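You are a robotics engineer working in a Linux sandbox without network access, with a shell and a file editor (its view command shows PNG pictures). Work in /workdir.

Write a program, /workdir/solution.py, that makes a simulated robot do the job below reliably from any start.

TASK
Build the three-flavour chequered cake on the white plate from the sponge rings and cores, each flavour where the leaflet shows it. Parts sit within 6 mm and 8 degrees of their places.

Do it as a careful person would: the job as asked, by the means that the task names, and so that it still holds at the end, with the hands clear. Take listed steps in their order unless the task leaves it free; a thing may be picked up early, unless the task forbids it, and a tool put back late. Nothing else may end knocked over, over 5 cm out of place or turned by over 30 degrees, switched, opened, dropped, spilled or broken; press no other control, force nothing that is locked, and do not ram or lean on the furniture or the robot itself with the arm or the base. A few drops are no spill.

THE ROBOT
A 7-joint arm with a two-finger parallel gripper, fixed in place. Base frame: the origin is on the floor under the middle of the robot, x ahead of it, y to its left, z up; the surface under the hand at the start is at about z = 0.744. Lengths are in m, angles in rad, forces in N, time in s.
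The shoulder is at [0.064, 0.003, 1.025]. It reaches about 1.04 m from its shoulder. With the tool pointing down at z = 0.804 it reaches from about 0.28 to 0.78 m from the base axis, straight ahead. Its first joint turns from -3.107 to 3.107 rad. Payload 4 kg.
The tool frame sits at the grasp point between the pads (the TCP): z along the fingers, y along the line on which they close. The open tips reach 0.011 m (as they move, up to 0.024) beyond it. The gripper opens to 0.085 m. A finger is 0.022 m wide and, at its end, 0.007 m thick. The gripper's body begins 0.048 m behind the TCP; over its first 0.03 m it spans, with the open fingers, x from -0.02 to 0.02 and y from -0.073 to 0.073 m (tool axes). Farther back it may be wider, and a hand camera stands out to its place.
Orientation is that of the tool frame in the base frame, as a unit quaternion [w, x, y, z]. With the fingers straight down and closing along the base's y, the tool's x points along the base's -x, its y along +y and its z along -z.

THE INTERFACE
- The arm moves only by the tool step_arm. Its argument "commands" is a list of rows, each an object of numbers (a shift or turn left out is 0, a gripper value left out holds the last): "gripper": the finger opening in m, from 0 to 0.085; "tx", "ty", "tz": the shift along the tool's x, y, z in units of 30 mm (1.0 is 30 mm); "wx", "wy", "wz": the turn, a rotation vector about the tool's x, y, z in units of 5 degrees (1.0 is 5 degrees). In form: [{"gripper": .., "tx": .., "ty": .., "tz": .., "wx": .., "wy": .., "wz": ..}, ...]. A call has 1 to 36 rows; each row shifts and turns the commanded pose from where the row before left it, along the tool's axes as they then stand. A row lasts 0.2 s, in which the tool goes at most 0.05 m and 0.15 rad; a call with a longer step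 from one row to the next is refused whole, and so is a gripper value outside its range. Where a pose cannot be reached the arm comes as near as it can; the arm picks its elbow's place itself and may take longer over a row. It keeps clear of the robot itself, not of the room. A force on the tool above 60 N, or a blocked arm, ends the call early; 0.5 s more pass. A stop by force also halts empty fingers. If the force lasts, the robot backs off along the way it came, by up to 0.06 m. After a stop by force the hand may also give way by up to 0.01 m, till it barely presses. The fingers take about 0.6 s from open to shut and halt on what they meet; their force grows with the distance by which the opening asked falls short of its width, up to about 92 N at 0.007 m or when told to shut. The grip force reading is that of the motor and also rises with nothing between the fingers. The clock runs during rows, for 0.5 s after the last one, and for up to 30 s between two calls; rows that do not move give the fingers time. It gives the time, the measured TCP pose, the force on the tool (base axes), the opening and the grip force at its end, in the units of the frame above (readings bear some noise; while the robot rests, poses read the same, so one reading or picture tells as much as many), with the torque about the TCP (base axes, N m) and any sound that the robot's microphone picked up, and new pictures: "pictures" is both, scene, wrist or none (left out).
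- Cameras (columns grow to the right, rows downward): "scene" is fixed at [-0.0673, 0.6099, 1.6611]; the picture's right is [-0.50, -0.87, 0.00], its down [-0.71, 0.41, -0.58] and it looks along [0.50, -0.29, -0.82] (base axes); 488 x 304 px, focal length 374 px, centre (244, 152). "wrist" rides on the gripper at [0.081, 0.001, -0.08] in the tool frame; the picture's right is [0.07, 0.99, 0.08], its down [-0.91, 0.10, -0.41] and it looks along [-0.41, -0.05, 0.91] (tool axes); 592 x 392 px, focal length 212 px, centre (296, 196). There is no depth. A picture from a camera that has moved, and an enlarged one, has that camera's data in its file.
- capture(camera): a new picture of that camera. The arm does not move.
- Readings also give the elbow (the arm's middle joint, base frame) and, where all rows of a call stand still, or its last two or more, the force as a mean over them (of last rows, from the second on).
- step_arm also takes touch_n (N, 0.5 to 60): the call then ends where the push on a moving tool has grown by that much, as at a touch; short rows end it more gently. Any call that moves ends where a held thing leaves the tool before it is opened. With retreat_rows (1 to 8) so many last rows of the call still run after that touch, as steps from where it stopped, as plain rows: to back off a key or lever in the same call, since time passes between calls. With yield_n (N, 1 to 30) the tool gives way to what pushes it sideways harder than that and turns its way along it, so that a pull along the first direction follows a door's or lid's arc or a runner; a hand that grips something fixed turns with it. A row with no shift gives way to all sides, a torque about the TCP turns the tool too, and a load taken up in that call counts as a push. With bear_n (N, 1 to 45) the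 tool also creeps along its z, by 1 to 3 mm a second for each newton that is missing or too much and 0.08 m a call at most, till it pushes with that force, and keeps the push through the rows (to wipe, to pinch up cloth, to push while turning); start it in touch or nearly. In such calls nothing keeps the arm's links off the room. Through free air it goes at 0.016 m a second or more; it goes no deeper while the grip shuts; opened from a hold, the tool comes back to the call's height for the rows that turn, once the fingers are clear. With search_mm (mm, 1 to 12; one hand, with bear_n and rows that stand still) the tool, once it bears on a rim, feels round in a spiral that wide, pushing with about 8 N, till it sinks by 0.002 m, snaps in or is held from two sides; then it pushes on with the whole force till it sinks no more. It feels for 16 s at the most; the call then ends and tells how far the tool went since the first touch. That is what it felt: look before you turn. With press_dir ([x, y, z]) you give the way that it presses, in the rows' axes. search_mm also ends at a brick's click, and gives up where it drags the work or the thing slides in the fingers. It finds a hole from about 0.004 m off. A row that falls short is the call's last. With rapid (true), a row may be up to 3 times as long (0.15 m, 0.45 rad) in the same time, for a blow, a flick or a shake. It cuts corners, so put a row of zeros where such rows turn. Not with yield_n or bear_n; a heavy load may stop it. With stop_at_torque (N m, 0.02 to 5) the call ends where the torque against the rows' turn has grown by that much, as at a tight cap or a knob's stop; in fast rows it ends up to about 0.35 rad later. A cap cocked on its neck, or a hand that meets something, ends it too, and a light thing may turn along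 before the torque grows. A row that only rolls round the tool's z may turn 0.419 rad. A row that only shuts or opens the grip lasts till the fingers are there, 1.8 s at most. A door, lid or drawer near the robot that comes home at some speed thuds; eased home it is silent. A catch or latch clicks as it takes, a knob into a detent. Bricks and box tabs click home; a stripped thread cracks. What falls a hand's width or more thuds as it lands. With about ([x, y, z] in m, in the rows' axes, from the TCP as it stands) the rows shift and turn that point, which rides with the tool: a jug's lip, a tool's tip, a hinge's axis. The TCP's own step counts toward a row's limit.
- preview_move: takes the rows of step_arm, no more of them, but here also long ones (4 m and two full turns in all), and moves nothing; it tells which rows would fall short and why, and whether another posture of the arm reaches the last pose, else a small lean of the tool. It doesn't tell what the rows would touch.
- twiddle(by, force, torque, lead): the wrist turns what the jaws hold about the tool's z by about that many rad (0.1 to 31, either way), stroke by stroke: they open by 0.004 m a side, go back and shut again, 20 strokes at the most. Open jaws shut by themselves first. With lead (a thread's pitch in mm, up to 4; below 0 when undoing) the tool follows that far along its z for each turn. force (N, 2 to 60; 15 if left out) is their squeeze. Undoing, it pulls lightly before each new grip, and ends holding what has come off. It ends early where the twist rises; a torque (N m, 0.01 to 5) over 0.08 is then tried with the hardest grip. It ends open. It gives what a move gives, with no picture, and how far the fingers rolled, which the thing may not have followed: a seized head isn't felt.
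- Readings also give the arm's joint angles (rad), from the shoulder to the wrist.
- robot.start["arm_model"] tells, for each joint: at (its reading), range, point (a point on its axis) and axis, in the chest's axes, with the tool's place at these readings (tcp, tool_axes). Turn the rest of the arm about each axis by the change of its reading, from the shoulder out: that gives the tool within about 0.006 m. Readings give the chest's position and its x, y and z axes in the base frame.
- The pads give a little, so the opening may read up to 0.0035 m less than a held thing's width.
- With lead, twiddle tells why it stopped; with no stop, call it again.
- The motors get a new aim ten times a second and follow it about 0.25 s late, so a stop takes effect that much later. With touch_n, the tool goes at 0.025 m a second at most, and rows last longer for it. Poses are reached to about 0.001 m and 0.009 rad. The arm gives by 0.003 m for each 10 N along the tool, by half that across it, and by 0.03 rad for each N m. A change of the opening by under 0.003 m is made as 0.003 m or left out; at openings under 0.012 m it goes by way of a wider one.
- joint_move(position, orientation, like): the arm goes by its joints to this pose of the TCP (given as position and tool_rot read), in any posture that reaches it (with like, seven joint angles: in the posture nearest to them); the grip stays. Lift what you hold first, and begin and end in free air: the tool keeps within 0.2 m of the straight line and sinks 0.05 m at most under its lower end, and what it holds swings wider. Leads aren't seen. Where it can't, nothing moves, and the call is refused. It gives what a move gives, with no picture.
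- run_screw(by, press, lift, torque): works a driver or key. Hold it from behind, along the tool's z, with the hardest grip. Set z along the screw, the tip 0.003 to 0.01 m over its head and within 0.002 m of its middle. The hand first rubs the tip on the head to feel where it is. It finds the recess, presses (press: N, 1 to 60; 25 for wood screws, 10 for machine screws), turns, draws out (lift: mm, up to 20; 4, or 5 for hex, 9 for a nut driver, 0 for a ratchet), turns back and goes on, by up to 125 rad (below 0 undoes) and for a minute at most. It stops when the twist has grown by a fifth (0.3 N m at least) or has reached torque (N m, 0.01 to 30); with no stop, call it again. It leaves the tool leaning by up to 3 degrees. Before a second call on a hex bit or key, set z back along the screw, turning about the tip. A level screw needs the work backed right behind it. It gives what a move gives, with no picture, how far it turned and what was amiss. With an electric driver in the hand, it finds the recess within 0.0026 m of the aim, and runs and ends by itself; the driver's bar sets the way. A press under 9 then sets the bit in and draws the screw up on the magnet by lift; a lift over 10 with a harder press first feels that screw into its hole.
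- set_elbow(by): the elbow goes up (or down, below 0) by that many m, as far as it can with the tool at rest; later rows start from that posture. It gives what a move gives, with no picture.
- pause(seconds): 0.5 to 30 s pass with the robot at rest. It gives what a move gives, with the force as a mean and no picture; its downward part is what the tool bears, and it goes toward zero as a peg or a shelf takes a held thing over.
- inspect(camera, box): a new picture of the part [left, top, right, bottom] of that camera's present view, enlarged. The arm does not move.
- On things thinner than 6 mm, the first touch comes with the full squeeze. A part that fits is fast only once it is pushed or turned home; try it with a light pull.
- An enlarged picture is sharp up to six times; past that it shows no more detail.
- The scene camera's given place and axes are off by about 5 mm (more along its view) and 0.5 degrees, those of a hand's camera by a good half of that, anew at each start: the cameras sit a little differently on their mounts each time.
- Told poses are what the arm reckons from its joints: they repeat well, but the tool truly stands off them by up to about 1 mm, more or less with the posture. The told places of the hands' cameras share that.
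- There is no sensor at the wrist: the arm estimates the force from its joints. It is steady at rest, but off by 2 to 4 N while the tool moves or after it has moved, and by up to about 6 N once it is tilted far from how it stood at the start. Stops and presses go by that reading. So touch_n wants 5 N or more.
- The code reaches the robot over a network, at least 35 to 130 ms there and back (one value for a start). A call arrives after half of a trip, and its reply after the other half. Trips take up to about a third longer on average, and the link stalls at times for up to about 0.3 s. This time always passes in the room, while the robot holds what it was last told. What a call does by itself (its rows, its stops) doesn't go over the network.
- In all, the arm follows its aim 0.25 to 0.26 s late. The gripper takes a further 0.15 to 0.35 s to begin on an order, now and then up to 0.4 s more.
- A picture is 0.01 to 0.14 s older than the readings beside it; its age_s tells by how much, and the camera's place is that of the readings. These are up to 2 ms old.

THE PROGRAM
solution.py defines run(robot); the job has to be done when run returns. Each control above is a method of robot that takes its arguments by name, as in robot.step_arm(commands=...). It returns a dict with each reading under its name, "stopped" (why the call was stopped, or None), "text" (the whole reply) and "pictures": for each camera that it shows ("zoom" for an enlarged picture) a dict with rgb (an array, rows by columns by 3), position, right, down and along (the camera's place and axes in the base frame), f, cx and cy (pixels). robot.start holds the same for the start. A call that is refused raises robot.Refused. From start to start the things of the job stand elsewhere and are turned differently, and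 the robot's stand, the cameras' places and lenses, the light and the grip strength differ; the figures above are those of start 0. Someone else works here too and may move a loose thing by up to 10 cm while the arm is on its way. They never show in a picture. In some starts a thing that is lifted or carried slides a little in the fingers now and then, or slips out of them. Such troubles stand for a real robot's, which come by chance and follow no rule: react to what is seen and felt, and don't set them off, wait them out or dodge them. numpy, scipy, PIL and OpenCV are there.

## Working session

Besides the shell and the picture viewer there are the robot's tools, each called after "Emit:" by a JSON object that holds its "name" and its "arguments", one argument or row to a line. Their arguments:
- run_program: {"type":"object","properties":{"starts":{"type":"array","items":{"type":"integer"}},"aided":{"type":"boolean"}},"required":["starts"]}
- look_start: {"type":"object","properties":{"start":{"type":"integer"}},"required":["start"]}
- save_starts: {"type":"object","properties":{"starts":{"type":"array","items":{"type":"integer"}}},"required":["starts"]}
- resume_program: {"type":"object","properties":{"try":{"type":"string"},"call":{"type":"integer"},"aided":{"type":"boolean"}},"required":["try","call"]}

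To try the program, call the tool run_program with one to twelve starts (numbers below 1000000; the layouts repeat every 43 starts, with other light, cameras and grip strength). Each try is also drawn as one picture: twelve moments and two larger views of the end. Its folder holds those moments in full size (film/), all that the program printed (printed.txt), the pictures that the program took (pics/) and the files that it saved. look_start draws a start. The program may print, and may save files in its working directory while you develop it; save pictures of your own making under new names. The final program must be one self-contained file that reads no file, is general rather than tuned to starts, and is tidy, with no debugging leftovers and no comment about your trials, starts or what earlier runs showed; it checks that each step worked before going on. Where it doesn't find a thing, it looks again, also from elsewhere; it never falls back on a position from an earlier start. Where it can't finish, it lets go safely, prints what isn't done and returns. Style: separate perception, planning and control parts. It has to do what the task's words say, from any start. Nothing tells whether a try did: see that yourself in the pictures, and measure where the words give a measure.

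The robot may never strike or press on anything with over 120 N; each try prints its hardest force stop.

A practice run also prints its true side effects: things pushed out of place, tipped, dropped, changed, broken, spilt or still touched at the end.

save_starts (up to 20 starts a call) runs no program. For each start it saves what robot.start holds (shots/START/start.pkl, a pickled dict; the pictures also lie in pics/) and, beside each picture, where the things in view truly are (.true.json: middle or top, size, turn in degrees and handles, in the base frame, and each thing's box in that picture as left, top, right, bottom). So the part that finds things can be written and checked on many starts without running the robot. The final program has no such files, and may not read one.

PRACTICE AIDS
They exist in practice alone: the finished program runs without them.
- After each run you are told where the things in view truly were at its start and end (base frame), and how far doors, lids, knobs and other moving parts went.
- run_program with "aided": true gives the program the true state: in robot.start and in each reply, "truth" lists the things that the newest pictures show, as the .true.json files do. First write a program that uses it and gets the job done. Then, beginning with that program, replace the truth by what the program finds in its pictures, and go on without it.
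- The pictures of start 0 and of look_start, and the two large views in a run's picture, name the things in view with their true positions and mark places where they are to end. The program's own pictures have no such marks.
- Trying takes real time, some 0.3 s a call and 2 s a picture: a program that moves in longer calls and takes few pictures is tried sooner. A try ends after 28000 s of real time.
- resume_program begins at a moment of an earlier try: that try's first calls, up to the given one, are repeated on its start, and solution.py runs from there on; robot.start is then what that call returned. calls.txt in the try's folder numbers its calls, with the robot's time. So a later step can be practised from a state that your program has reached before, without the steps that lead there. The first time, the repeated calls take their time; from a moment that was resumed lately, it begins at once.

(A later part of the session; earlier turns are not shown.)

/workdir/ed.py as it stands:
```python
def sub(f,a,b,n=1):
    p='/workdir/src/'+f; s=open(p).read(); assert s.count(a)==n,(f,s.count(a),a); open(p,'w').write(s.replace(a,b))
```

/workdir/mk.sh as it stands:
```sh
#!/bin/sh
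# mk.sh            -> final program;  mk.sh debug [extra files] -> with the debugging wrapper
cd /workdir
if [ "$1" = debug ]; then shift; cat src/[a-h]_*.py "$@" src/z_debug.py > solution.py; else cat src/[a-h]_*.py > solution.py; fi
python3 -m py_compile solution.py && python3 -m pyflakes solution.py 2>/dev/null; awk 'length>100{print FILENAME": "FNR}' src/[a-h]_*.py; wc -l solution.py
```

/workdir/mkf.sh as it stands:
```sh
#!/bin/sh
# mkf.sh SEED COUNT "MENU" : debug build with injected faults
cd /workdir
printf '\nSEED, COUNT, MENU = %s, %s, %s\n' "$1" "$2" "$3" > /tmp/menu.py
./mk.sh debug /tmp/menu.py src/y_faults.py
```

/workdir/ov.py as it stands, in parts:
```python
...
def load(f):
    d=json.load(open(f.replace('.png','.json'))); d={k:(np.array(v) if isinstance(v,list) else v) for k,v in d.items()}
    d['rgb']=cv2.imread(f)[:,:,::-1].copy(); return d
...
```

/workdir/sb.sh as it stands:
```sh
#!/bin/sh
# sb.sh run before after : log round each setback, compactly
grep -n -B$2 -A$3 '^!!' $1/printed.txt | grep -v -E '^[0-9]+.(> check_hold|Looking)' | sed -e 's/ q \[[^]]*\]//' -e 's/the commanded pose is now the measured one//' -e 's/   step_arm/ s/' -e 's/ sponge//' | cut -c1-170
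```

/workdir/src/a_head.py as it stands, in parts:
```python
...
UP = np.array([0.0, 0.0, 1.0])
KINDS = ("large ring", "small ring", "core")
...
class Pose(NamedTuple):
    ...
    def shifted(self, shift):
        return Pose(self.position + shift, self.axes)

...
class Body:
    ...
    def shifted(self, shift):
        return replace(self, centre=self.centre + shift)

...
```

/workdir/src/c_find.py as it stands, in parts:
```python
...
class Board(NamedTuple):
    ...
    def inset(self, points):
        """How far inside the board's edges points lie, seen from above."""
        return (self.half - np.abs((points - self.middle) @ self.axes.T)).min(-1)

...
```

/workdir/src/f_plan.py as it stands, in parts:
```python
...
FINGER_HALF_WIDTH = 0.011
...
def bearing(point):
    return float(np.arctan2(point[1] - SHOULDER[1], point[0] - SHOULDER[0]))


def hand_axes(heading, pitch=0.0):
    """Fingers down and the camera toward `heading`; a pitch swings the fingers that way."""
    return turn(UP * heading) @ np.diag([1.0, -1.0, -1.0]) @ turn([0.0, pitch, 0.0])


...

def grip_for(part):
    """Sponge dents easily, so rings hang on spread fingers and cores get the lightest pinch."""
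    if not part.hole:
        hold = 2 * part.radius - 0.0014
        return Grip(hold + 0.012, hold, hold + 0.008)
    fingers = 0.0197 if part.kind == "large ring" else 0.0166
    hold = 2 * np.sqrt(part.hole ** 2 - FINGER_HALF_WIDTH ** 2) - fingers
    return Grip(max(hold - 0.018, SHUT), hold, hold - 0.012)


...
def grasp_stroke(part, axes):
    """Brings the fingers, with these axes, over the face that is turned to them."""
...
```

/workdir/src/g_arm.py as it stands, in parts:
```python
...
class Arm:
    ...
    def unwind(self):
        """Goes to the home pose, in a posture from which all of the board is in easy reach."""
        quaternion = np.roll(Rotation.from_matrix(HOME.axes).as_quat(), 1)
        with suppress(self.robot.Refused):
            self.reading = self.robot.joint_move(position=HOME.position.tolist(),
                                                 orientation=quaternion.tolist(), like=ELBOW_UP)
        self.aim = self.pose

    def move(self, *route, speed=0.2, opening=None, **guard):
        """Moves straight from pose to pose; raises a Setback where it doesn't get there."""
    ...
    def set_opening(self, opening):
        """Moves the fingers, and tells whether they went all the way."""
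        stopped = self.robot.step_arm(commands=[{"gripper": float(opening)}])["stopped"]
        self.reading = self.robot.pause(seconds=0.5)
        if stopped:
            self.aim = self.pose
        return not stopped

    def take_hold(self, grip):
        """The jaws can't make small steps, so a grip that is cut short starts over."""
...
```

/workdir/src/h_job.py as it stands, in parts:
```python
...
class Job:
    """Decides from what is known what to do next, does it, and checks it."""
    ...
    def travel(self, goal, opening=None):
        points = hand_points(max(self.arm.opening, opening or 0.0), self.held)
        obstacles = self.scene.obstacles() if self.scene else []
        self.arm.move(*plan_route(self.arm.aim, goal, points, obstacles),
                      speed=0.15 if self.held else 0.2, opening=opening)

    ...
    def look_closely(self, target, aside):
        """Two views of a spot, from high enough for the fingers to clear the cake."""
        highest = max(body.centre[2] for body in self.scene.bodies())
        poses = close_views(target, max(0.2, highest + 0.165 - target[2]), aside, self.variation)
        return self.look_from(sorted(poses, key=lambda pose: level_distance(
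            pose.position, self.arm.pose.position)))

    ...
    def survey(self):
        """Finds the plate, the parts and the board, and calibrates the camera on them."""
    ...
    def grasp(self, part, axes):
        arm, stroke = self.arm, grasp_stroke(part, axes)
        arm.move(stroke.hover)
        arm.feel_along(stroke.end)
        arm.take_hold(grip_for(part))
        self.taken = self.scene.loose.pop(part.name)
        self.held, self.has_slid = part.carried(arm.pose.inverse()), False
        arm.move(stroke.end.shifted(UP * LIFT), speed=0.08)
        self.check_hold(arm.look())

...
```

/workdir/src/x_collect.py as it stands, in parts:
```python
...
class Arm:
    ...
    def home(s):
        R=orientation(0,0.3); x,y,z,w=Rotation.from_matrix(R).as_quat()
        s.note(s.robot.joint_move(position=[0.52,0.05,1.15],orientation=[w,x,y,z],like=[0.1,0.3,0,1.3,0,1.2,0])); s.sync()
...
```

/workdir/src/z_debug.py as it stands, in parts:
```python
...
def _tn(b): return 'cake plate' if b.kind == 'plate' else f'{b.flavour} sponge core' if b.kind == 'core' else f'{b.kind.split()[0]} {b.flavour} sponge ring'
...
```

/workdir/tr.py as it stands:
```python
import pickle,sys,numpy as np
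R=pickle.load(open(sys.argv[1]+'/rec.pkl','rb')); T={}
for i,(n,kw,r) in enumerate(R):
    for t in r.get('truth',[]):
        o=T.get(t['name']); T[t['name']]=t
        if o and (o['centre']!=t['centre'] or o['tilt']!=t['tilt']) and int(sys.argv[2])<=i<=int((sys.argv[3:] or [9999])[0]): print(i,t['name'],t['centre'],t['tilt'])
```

```bash
cd /workdir && for s in 51 65 66; do ./sb.sh runs/022_start$s 7 0; done; python3 tr.py runs/022_start51 128 140; python3 tr.py runs/022_start51 183 196; python3 tr.py runs/022_start65 26 36;  python3 tr.py runs/022_start66 50 64
```

```text
208- s 3 206.3 [0.5253, -0.3287, 0.8272] w 0.0047 0.0 F [-1.1, 0.2, 0.7] 
209- s 11 209.1 [0.5258, -0.3289, 0.7855] w 0.0047 0.0 F [-0.9, 0.2, 1.3] 
210- s 1 210.3 [0.526, -0.3292, 0.7866] w 0.0235 0.0 F [-0.4, 0.2, 2.8] 
211-   pause 0 211.5 [0.5259, -0.3291, 0.7866] w 0.0235 0.1 F [-0.2, 0.1, 3.2] 
212- s 6 213.3 [0.5261, -0.3282, 0.8359] w 0.0235 0.1 F [2.0, 1.4, -0.7] 
213-   pic 126
215:!! the lemon small ring is not in the fingers
--
309- s 3 290.6 [0.7659, 0.1217, 0.8227] w 0.0505 0.0 F [0.0, 0.0, 0.8] 
310- s 11 293.4 [0.7645, 0.1219, 0.7792] w 0.0505 0.0 F [-1.3, 0.7, 2.0] 
311- s 1 294.6 [0.765, 0.1223, 0.7801] w 0.0693 0.0 F [-1.7, 1.1, 1.5] 
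312-   pause 0 295.7 [0.7649, 0.1223, 0.7801] w 0.0693 0.1 F [-1.5, 1.2, 2.1] 
313- s 6 297.5 [0.7654, 0.1221, 0.8293] w 0.0693 0.0 F [-0.5, 0.8, -0.1] 
314-   pic 185
316:!! the lemon large ring is not in the fingers
47- s 3 69.4 [0.7211, -0.0351, 0.8262] w 0.0513 0.1 F [0.2, 0.9, 1.5] 
48- s 11 72.2 [0.7204, -0.0347, 0.7815] w 0.0513 0.1 F [-1.3, -1.3, 2.2] 
49- s 1 73.4 [0.7205, -0.0349, 0.7823] w 0.0692 0.1 F [-0.3, -0.2, 2.1] 
50-   pause 0 74.5 [0.7205, -0.0349, 0.7823] w 0.0692 0.1 F [0.1, -0.1, 2.5] 
51- s 6 76.2 [0.7198, -0.0351, 0.8316] w 0.0692 0.3 F [1.0, 0.0, -1.2] 
52-   pic 34
54:!! the cocoa large ring is not in the fingers
87- s 3 100.3 [0.5259, 0.1685, 0.8424] w 0.0025 0.1 F [-0.3, 2.1, -0.4] 
88- s 11 103.1 [0.5262, 0.1681, 0.8003] w 0.0025 0.1 F [-0.4, 1.9, -0.5] 
89- s 1 104.3 [0.5264, 0.1682, 0.801] w 0.0208 0.1 F [-0.6, 1.9, 1.4] 
90-   pause 0 105.4 [0.5262, 0.1681, 0.801] w 0.0205 0.1 F [-0.4, 2.0, 1.9] 
91- s 6 107.2 [0.5263, 0.1679, 0.8504] w 0.0205 0.1 F [1.3, 0.7, 0.4] 
92-   pic 57
94:!! the cherry small ring is not in the fingers
--
96-> back_off []
97- s 7 109.4 [0.5259, 0.1682, 0.9001] w 0.0205 0.1 F [0.5, 0.4, -2.6] 
98-> fetch [('small ring', 'cherry')]
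99- s 9 112.0 [0.438, 0.19, 0.8815] w 0.0853 0.0 F [0.7, 1.3, 0.0] 
100-   pic 60
101- s 7 114.1 [0.5167, 0.0744, 0.8805] w 0.0853 0.0 F [-0.5, 1.1, 0.6] 
102-   pic 62
103:!! the cherry small ring is not where it was
138 small lemon sponge ring [0.528, -0.331, 0.814] 0
140 small lemon sponge ring [0.731, -0.064, 0.843] 0
183 large lemon sponge ring [0.769, 0.122, 0.765] 0
184 large lemon sponge ring [0.767, 0.122, 0.765] 0
31 large cocoa sponge ring [0.725, -0.035, 0.769] 0
33 large cocoa sponge ring [0.723, -0.035, 0.769] 0
56 small cherry sponge ring [0.516, 0.172, 0.773] 18
```

```bash
cd /workdir && cat > src/y_pitch.py <<'EOF'


def _build(job):
    arm = job.arm; arm.unwind(); job.survey(); scene = job.scene; rng = np.random.default_rng(0); out = []
    rings = [p for p in scene.loose.values() if p.hole and p.tilt < 0.06]
    rings.sort(key=lambda p: -scene.board.inset(p.centre) + p.radius)
    for kind in KINDS[:2]:
        part = next(p for p in rings if p.kind == kind); home = part.centre.copy()
        def truth(): return next(t for t in arm.reading['truth'] if t['name'] == _tn(part))
        job.look_closely(part.centre, 0.07)
        for pitch in (20, 32, 45):
            axes = hand_axes(bearing(part.centre), np.radians(pitch)); sp = np.sin(np.radians(pitch))
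            job.travel(grasp_stroke(replace(part, axis=UP), axes).hover, grip_for(part).entry)
            for rep, deeper, less in product(range(2), (0.0, 0.004), (0.0, 0.004, 0.008)):
                p = replace(part, centre=np.r_[truth()['centre'][:2], home[2]] + rng.uniform(-1, 1, 3) * 0.0007 + UP * 0.001 * rep, axis=UP)
                end = grasp_stroke(p, axes).end.shifted(-UP * deeper * sp); g = grip_for(p)
                try:
                    arm.move(end, speed=0.04); arm.set_opening(g.hold - less * sp)
                    arm.move(end.shifted(UP * 0.02), end.shifted([0, 0.004, 0.012]), end.shifted(UP * 0.02), speed=0.08); arm.reading = arm.robot.pause(seconds=1.5)
                    t = truth(); out.append((kind, pitch, deeper, less, round((t['centre'][2] - home[2]) * 1e3), t['tilt']))
                    arm.move(end.shifted(UP * 0.002 + np.r_[home[:2] - t['centre'][:2], 0] * (t['centre'][2] - home[2] > 0.01)), speed=0.04); arm.set_opening(g.entry)
                except Setback: arm.set_opening(g.entry)
            arm.move(arm.aim.shifted(UP * 0.05))
    _pickle.dump((scene.plate.scale, out), open('out.pkl', 'wb'))
Job.build = _build
EOF
./mk.sh debug src/y_pitch.py
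```

```text
1825 solution.py
```

Emit:
{"name": "run_program", "arguments": {
  "starts": [51,66,70,26],
  "aided": true
}}

```text
start 51: the program ran to its end; ended at 965 s after 616 calls; force stops 0; side effects: none; picture: runs/023_start51/film.png
truly, at the start (base frame, m): cake plate middle [0.731, -0.064, 0.759], turned -85.0 degrees; large cocoa sponge ring middle [0.704, -0.231, 0.765], turned -16.0 degrees; small cherry sponge ring middle [0.526, -0.18, 0.765], turned 133.0 degrees; lemon sponge core middle [0.76, -0.412, 0.765], turned 110.0 degrees; large cherry sponge ring middle [0.601, 0.312, 0.763], turned 37.0 degrees; small lemon sponge ring middle [0.532, -0.333, 0.765], turned -37.0 degrees; cocoa sponge core middle [0.54, -0.042, 0.765], turned 60.0 degrees; large lemon sponge ring middle [0.771, 0.123, 0.765], turned -100.0 degrees; small cocoa sponge ring middle [0.595, 0.108, 0.765], turned -119.0 degrees; cherry sponge core middle [0.558, 0.015, 0.765], turned -26.0 degrees; olive work board middle [0.674, -0.048, 0.744], turned -100.0 degrees
truly, at the end (base frame, m): cake plate middle [0.731, -0.064, 0.759], turned -85.0 degrees; large cocoa sponge ring middle [0.7, -0.229, 0.765], turned -13.0 degrees; small cherry sponge ring middle [0.526, -0.18, 0.765], turned 133.0 degrees; lemon sponge core middle [0.76, -0.412, 0.765], turned 110.0 degrees; large cherry sponge ring middle [0.6, 0.313, 0.762], turned 37.0 degrees; small lemon sponge ring middle [0.531, -0.332, 0.765], turned -45.0 degrees; cocoa sponge core middle [0.54, -0.042, 0.765], turned 60.0 degrees; large lemon sponge ring middle [0.771, 0.123, 0.765], turned -100.0 degrees; small cocoa sponge ring middle [0.595, 0.108, 0.765], turned -119.0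 degrees; cherry sponge core middle [0.558, 0.015, 0.765], turned -26.0 degrees; olive work board middle [0.673, -0.048, 0.744], turned -100.0 degrees
                                                                                                                                                                                                                                                                                                                                                                                                                                                                                                                                                                                                                                                                                                                                                                                                                                                                                                                                                                                                                                                                                                                                                                                                                                                                                                                                                                                                                                                                                                                                                                                                                                                                                                                                                                                                                                                                                                                                                                                                                                                                                                                                                                                                                                                                                                                                         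                                                                                                                                                     
SUM 964s cpu 11 real 1051 Not done: no part of the cake is built.  | TRUE xy<=399.1 z<=11.4 tilt<=13

start 66: the program ran to its end; ended at 960 s after 616 calls; force stops 0; side effects: none; picture: runs/023_start66/film.png
truly, at the start (base frame, m): cake plate middle [0.702, 0.027, 0.773], turned -112.0 degrees; large lemon sponge ring middle [0.716, -0.135, 0.778], turned 124.0 degrees; small cherry sponge ring middle [0.534, 0.171, 0.778], turned 57.0 degrees; cocoa sponge core middle [0.524, -0.126, 0.778], turned 75.0 degrees; large cherry sponge ring middle [0.731, 0.403, 0.778], turned -80.0 degrees; small cocoa sponge ring middle [0.595, -0.296, 0.778], turned 77.0 degrees; lemon sponge core middle [0.558, 0.014, 0.778], turned 34.0 degrees; large cocoa sponge ring middle [0.736, 0.24, 0.778], turned -97.0 degrees; small lemon sponge ring middle [0.483, -0.234, 0.776], turned -103.0 degrees; cherry sponge core middle [0.555, 0.089, 0.778], turned 39.0 degrees; olive work board middle [0.67, 0.043, 0.758], turned -96.0 degrees
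truly, at the end (base frame, m): cake plate middle [0.702, 0.027, 0.773], turned -112.0 degrees; large lemon sponge ring middle [0.716, -0.135, 0.778], turned 124.0 degrees; small cherry sponge ring middle [0.534, 0.171, 0.778], turned 57.0 degrees; cocoa sponge core middle [0.524, -0.126, 0.778], turned 75.0 degrees; large cherry sponge ring middle [0.731, 0.403, 0.778], turned -80.0 degrees; small cocoa sponge ring middle [0.595, -0.295, 0.778], turned 82.0 degrees; lemon sponge core middle [0.558, 0.014, 0.778], turned 34.0 degrees; large cocoa sponge ring middle [0.735, 0.239, 0.778], turned -100.0 degrees; small lemon sponge ring middle [0.482, -0.234, 0.776], turned -103.0 degrees; cherry sponge core middle [0.555, 0.089, 0.778], turned 39.0 degrees; olive work board middle [0.67, 0.043, 0.758], turned -96.0 degrees
                                                                                                                                                                                                                                                                                                                                                                                                                                                                                                                                                                                                                                                                                                                                                                                                                                                                                                                                                                                                                                                                                                                                                                                                                                                                                                                                                                                                                                                                                                                                                                                                                            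                                                                                                                                                                                                                                                                                                                                                                                                                                                                                                                                                                                                                                                                                                                                                                                                                                                                   
SUM 960s cpu 12 real 963 Not done: no part of the cake is built.  | TRUE xy<=377.1 z<=10.8 tilt<=22

start 70: the program ran to its end; ended at 245 s after 120 calls; force stops 0; side effects: cake cherry core on the floor; cake cherry outer on the floor; cake lemon inner on the floor; picture: runs/023_start70/film.png
truly, at the start (base frame, m): cake plate middle [0.66, 0.054, 0.763], turned -103.0 degrees; large cocoa sponge ring middle [0.572, 0.418, 0.768], turned -135.0 degrees; small cherry sponge ring middle [0.612, -0.292, 0.768], turned -52.0 degrees; lemon sponge core middle [0.794, -0.279, 0.76], turned 19.0 degrees; large cherry sponge ring middle [0.69, -0.147, 0.768], turned 99.0 degrees; small lemon sponge ring middle [0.5, -0.127, 0.768], turned -12.0 degrees; cocoa sponge core middle [0.49, 0.003, 0.768], turned 130.0 degrees; large lemon sponge ring middle [0.67, 0.268, 0.768], turned 96.0 degrees; small cocoa sponge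 ring middle [0.525, 0.275, 0.768], turned 122.0 degrees; cherry sponge core middle [0.553, -0.22, 0.768], turned -38.0 degrees; olive work board middle [0.609, 0.064, 0.748], turned -87.0 degrees
truly, at the end (base frame, m): cake plate middle [0.66, 0.054, 0.763], turned -103.0 degrees; large cocoa sponge ring middle [0.572, 0.418, 0.768], turned -135.0 degrees; small cherry sponge ring middle [0.608, -0.366, 0.75], turned -37.0 degrees; lemon sponge core middle [0.794, -0.279, 0.76], turned 17.0 degrees; large cherry sponge ring middle [0.335, -0.317, 0.009], turned 73.0 degrees; cocoa sponge core middle [0.49, 0.003, 0.768], turned 130.0 degrees; large lemon sponge ring middle [0.67, 0.268, 0.768], turned 96.0 degrees; small cocoa sponge ring middle [0.525, 0.275, 0.768], turned 122.0 degrees; olive work board middle [0.609, 0.064, 0.748], turned -87.0 degrees
                                                                                                                                                                                                                                                                                                                                                                                                                                                                                                                                                                                                                                                                                                                                                                                                                                                                                                                                                                                                                                                                                                                                                                                                                                                                                                                                                                                                                                                                                                                                                                              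                                                                                                                                                                                           
SUM 245s cpu 28 real 376 !149 stopped in row 8: the held thing left the tool;  | !244 a pose was out of reach | Traceback (most recent call last):
  File "solution.py", line 1818, in run
    try: _run(_Spy(robot))
         ~~~~^^^^^^^^^^^^^
  File "solution.py", line 1721, in run
    job.build()
    ~~~~~~~~~^^
  File "solution.py", line 1740, in _build
    p = replace(part, centre=np.r_[truth()['centre'][:2], home[2]] + rng.uniform(-1, 1, 3) * 0.0007 + UP * 0.001 * rep, axis=UP)
                                   ~~~~~^^
  File "solution.py", line 1734, in truth
    def truth(): return next(t for t in arm.reading['truth'] if t['name'] == _tn(part))
                        ~~~~^^^^^^^^^^^^^^^^^^^^^^^^^^^^^^^^^^^^^^^^^^^^^^^^^^^^^^^^^^^
StopIteration
 | TRUE xy<=374.5 z<=8.6 tilt<=45

start 26: the program ran to its end; ended at 936 s after 616 calls; force stops 0; side effects: none; picture: runs/023_start26/film.png
truly, at the start (base frame, m): cake plate middle [0.684, -0.067, 0.764], turned -104.0 degrees; large lemon sponge ring middle [0.721, 0.123, 0.77], turned 26.0 degrees; small cocoa sponge ring middle [0.585, 0.114, 0.77], turned -157.0 degrees; cherry sponge core middle [0.578, -0.422, 0.77], turned 54.0 degrees; large cocoa sponge ring middle [0.629, -0.237, 0.77], turned 22.0 degrees; small cherry sponge ring middle [0.469, -0.38, 0.77], turned 158.0 degrees; lemon sponge core middle [0.54, 0.002, 0.77], turned -155.0 degrees; large cherry sponge ring middle [0.613, 0.301, 0.77], turned -172.0 degrees; small lemon sponge ring middle [0.444, -0.15, 0.77], turned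 131.0 degrees; cocoa sponge core middle [0.585, -0.346, 0.77], turned -174.0 degrees
truly, at the end (base frame, m): cake plate middle [0.684, -0.067, 0.764], turned -104.0 degrees; large lemon sponge ring middle [0.722, 0.123, 0.77], turned 25.0 degrees; small cocoa sponge ring middle [0.586, 0.114, 0.77], turned -157.0 degrees; cherry sponge core middle [0.578, -0.422, 0.77], turned 54.0 degrees; large cocoa sponge ring middle [0.629, -0.237, 0.77], turned 22.0 degrees; small cherry sponge ring middle [0.469, -0.38, 0.77], turned 158.0 degrees; lemon sponge core middle [0.54, 0.002, 0.77], turned -155.0 degrees; large cherry sponge ring middle [0.613, 0.301, 0.77], turned -172.0 degrees; small lemon sponge ring middle [0.444, -0.15, 0.77], turned 131.0 degrees; cocoa sponge core middle [0.585, -0.346, 0.77], turned -174.0 degrees; olive work board middle [0.625, -0.054, 0.748], turned -106.0 degrees
                                                                                                                                                                                                                                                                                                                                                                                                                                                                                                                                                                                                                                                                                                                                                                                                                                                                                                                                                                                                                                                                                                                                                                                                                                                                                                                                                                                                                                                                                                                                         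                                                                                                                                                                                                                                                                                                                                                                                                                                                                                                                                                                                                                                                                                                                                                                                                                                                                                                                                                       
SUM 936s cpu 12 real 1028 Not done: no part of the cake is built.  | TRUE xy<=379.7 z<=9.2 tilt<=0
```

```bash
cd /workdir && cat > t32.py <<'EOF'
import pickle,glob,collections,sys
R=collections.defaultdict(list)
for f in sorted(glob.glob(sys.argv[1]+'/out.pkl')):
    s,o=pickle.load(open(f,'rb')); print(f,round(s,3))
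    for k,p,d,l,z,t in o: R[k[:2],p,d,l].append('%2d/%-2d'%(z,t))
for k,v in R.items(): print(k,*v)
EOF
python3 t32.py 'runs/023_start*'
```

```text
runs/023_start26/out.pkl 1.058
runs/023_start51/out.pkl 0.986
runs/023_start66/out.pkl 0.942
('la', 20, 0.0, 0.0) 21/0  20/0  20/0  20/1  21/0  18/0 
('la', 20, 0.0, 0.004) 21/0  21/0  19/0  19/0  19/0  20/0 
('la', 20, 0.0, 0.008) 22/0  20/0  20/0  18/0  18/0  19/0 
('la', 20, 0.004, 0.0) 22/1  21/0  21/0  20/0  20/0  20/0 
('la', 20, 0.004, 0.004) 22/1  22/1  21/0  20/0  19/0  20/0 
('la', 20, 0.004, 0.008) 22/0  21/0  19/0  19/0  20/0  19/0 
('la', 32, 0.0, 0.0) 21/0  20/0  18/0  20/0  18/0  18/0 
('la', 32, 0.0, 0.004) 20/0  23/1  19/0  20/0  20/0  19/0 
('la', 32, 0.0, 0.008) 20/0  21/0  20/0  19/0  19/0  20/0 
('la', 32, 0.004, 0.0) 20/0  22/1  19/0  19/0  20/0  18/0 
('la', 32, 0.004, 0.004) 21/0  21/0  18/0  19/0  20/0  19/1 
('la', 32, 0.004, 0.008) 21/0  21/0  19/0  19/0  19/0  19/0 
('la', 45, 0.0, 0.0) 21/0  21/0  19/0  15/0  19/0  19/1 
('la', 45, 0.0, 0.004) 20/1  21/0  19/0  14/0  19/1  19/0 
('la', 45, 0.0, 0.008) 20/0  20/0   0/0   0/0  18/0  19/0 
('la', 45, 0.004, 0.0) 19/0  20/0  11/0  13/0  17/0  19/1 
('la', 45, 0.004, 0.004) 20/0  20/0   0/0   0/0  18/0  19/0 
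('la', 45, 0.004, 0.008) 20/0  19/0  19/0   0/0  18/0  18/0 
('sm', 20, 0.0, 0.0) 20/0  20/0   1/0  20/0  19/0  19/0 
('sm', 20, 0.0, 0.004) 20/0  21/0  20/0  19/0  20/0  19/0 
('sm', 20, 0.0, 0.008) 21/0  20/0  21/0  20/0  19/0  20/0 
('sm', 20, 0.004, 0.0) 20/0  20/0  15/0  20/0  19/0  20/0 
('sm', 20, 0.004, 0.004) 20/0  20/0  18/0  20/0  20/0  20/0 
('sm', 20, 0.004, 0.008) 20/0  21/0  18/0  20/0  20/0  19/0 
('sm', 32, 0.0, 0.0) 20/0  20/0  20/0  19/0  20/0  19/0 
('sm', 32, 0.0, 0.004) 20/0  20/0  20/0  20/0  19/0  20/0 
('sm', 32, 0.0, 0.008) 21/0  19/0  19/0  20/0  20/0  20/0 
('sm', 32, 0.004, 0.0) 21/0  20/0  20/0  20/0  20/0  20/0 
('sm', 32, 0.004, 0.004) 20/0  21/0  20/0  20/0  19/0  20/0 
('sm', 32, 0.004, 0.008) 21/0  20/0  19/0  19/0  19/0  20/0 
('sm', 45, 0.0, 0.0) 19/0  20/0  18/0  19/0  19/0  18/0 
('sm', 45, 0.0, 0.004) 19/0  20/0  18/0  18/0  19/0  20/0 
('sm', 45, 0.0, 0.008) 20/0  20/0  19/0  19/0  19/0  20/0 
('sm', 45, 0.004, 0.0) 17/0  18/0  17/0  18/1  18/0  18/0 
('sm', 45, 0.004, 0.004) 18/1  18/0  18/0  18/0  19/0  18/0 
('sm', 45, 0.004, 0.008) 16/0  19/0  17/1  17/0  20/0  18/0 
```

```bash
cd /workdir && python3 - <<'EOF'
import pickle
R=pickle.load(open('runs/023_start70/rec.pkl','rb'))
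i0=next(i for i,(n,k,r) in enumerate(R) if r.get('stopped'))
for i in list(range(i0-4,i0+10)):
    n,k,r=R[i]; t=[t for t in r.get('truth',[]) if t['name']=='large cherry sponge ring']
    print(i,n,len(k.get('commands',[])),r.get('time'),r.get('position'),r.get('gripper_width'),r.get('finger_force'),r.get('wrist_force'),t and (t[0]['centre'],t[0]['tilt']),(r.get('stopped') or '')[:45])
print(R[i0][2]['text'][:900])
EOF
```

```text
34 pause 0 96.4 [0.6031, -0.2098, 0.7971] 0.0612 1.0 [-1.0, -0.2, 3.5] ([0.576, -0.226, 0.767], 0) 
35 step_arm 8 98.5 [0.5952, -0.2073, 0.7986] 0.0612 0.5 [-1.8, 0.7, 2.3] ([0.57, -0.22, 0.767], 0) 
36 pause 0 100.6 [0.5955, -0.2072, 0.799] 0.0607 0.7 [-1.8, 0.6, 2.4] ([0.573, -0.217, 0.767], 0) 
37 step_arm 4 101.9 [0.5995, -0.2076, 0.7907] 0.0625 4.8 [0.6, 1.9, 13.5] ([0.566, -0.226, 0.766], 1) 
38 step_arm 1 103.6 [0.6012, -0.2085, 0.7951] 0.044 0.5 [-1.2, -0.5, 2.4] ([0.57, -0.234, 0.767], 1) stopped in row 1: the held thing left the too
39 pause 0 104.6 [0.6015, -0.2085, 0.7951] 0.044 0.1 [-1.2, -0.4, 2.6] ([0.57, -0.234, 0.767], 0) 
40 step_arm 8 106.8 [0.5713, -0.233, 0.793] 0.0445 3.1 [2.1, 2.5, 15.0] ([0.539, -0.259, 0.767], 2) 
41 step_arm 1 109.3 [0.5715, -0.2338, 0.7961] 0.0607 0.6 [-1.1, 0.9, 2.9] ([0.545, -0.249, 0.767], 0) 
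42 pause 0 110.3 [0.5716, -0.2338, 0.7962] 0.0607 1.0 [-1.1, 0.9, 3.0] ([0.545, -0.249, 0.767], 0) 
43 step_arm 8 112.5 [0.5643, -0.2327, 0.7994] 0.06 0.5 [1.5, 1.0, 1.3] ([0.538, -0.243, 0.767], 0) 
44 pause 0 114.5 [0.5642, -0.2326, 0.7992] 0.06 0.6 [1.7, 1.1, 1.5] ([0.538, -0.243, 0.767], 0) 
45 step_arm 5 116.7 [0.5678, -0.2332, 0.791] 0.06 3.9 [-2.1, 2.2, 14.1] ([0.532, -0.253, 0.766], 1) 
46 step_arm 1 118.4 [0.5682, -0.2341, 0.7931] 0.0445 3.3 [-1.0, 2.1, 17.2] ([0.534, -0.256, 0.767], 2) 
47 pause 0 119.5 [0.5682, -0.2341, 0.7931] 0.0445 2.8 [-1.0, 2.1, 17.2] ([0.534, -0.256, 0.767], 3) 
time: 103.6
position: [0.6012, -0.2085, 0.7951]
tool_rot: [0.024, 0.977, -0.114, 0.181]
wrist_force: [-1.2, -0.5, 2.4]
mean force: [0.0, 0.52, 13.35]
wrist_torque: [0.22, -0.31, -0.05]
gripper_width: 0.044
finger_force: 0.5
joint angles: [-0.571, 0.761, -0.264, 1.758, 0.424, 0.298, -0.206]
elbow: [0.2999, -0.1611, 1.331]
joints allow a turn about the tool's z of: [4.189, -3.84]
chest position: [-0.0001, -0.0001, 1.0248]
chest axes: [[1.0, 0.0, 0.0001], [0.0, 1.0, 0.0], [-0.0001, 0.0, 1.0]]
stopped in row 1: the held thing left the tool; the commanded pose is now the measured one
```

```bash
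cd /workdir && sed -n '/^< survey/,+22p' runs/023_start70/printed.txt | sed -e 's/ q \[[^]]*\]//' | cut -c1-150
```

```text
< survey 27.2s scale 0.9207
  cake plate err [-0.3 -0.4  0.5] sup 1.00 tilt 0/0
  large cocoa sponge ring err [ 0.1  0.3 -0.2] sup 0.82 tilt 0/0
  large lemon sponge ring err [ 0.  -0.5  0.3] sup 0.89 tilt 0/0
  large cherry sponge ring err [ 0.3 -0.5  0.2] sup 0.89 tilt 0/0
  small cocoa sponge ring err [-0.2 -0.1 -0.2] sup 0.80 tilt 1/0
  small lemon sponge ring err [0.4 0.1 0. ] sup 0.80 tilt 0/0
  small cherry sponge ring err [-0.4  0.2  0.2] sup 0.87 tilt 0/0
  cocoa sponge core err [ 0.3 -0.3 -0.2] sup 0.93 tilt 0/0
  lemon sponge core err [ 0.  -0.1  0.3] sup 0.87 tilt 45/45
  cherry sponge core err [-0.  -0.5  0. ] sup 0.93 tilt 1/0
   step_arm 19 67.9 [0.6398, -0.0637, 0.8709] w 0.0853 0.1 F [-1.1, 0.7, 1.3] 
   pic 20
   step_arm 7 70.0 [0.6072, -0.1998, 0.8695] w 0.0853 0.1 F [-1.4, 2.1, -0.1] 
   pic 22
   step_arm 7 72.0 [0.6867, -0.1467, 0.8238] w 0.0447 0.1 F [-0.8, -1.0, 0.1] 
   step_arm 12 75.5 [0.6384, -0.1832, 0.7921] w 0.0447 2.7 F [1.2, 1.5, 11.0] 
   step_arm 1 77.4 [0.6383, -0.1844, 0.7952] w 0.0633 0.7 F [-2.1, 0.6, 2.9] 
   pause 0 78.5 [0.6384, -0.1845, 0.7954] w 0.0633 0.5 F [-2.1, 0.6, 3.0] 
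   step_arm 8 80.6 [0.6347, -0.1814, 0.8003] w 0.0625 0.1 F [-1.0, 2.0, -1.0] 
   pause 0 82.7 [0.6347, -0.1815, 0.8004] w 0.0625 0.0 F [-1.0, 2.0, -1.0] 
   step_arm 5 84.2 [0.6376, -0.1801, 0.7911] w 0.0635 3.7 F [-0.1, 2.4, 10.0] 
   step_arm 1 89.8 [0.6378, -0.1822, 0.7938] w 0.0455 3.9 F [-1.6, 1.2, 13.2] 
```

```bash
cd /workdir && python3 - <<'EOF'
from ed import sub
sub('f_plan.py','''def grip_for(part):
''','''def grip_for(part, fingers=None):
''')
sub('f_plan.py','''    fingers = 0.0197 if part.kind == "large ring" else 0.0166
    hold = 2 * np.sqrt(part.hole ** 2 - FINGER_HALF_WIDTH ** 2) - fingers
''','''    thickness = 0.0197 if part.kind == "large ring" else 0.0166
    if part.kind == "small ring" and fingers is not None:  # aslant they need more room
        thickness += 0.005 * np.linalg.norm(np.cross(fingers, part.axis))
    hold = 2 * np.sqrt(part.hole ** 2 - FINGER_HALF_WIDTH ** 2) - thickness
''')
sub('h_job.py','''arm.take_hold(grip_for(part))''','''arm.take_hold(grip_for(part, fingers=axes[:, 2]))''')
EOF
./mkf.sh 2 4 "[['carry'],['carry'],['carry','carry','offset']]"
```

```text
1885 solution.py
```

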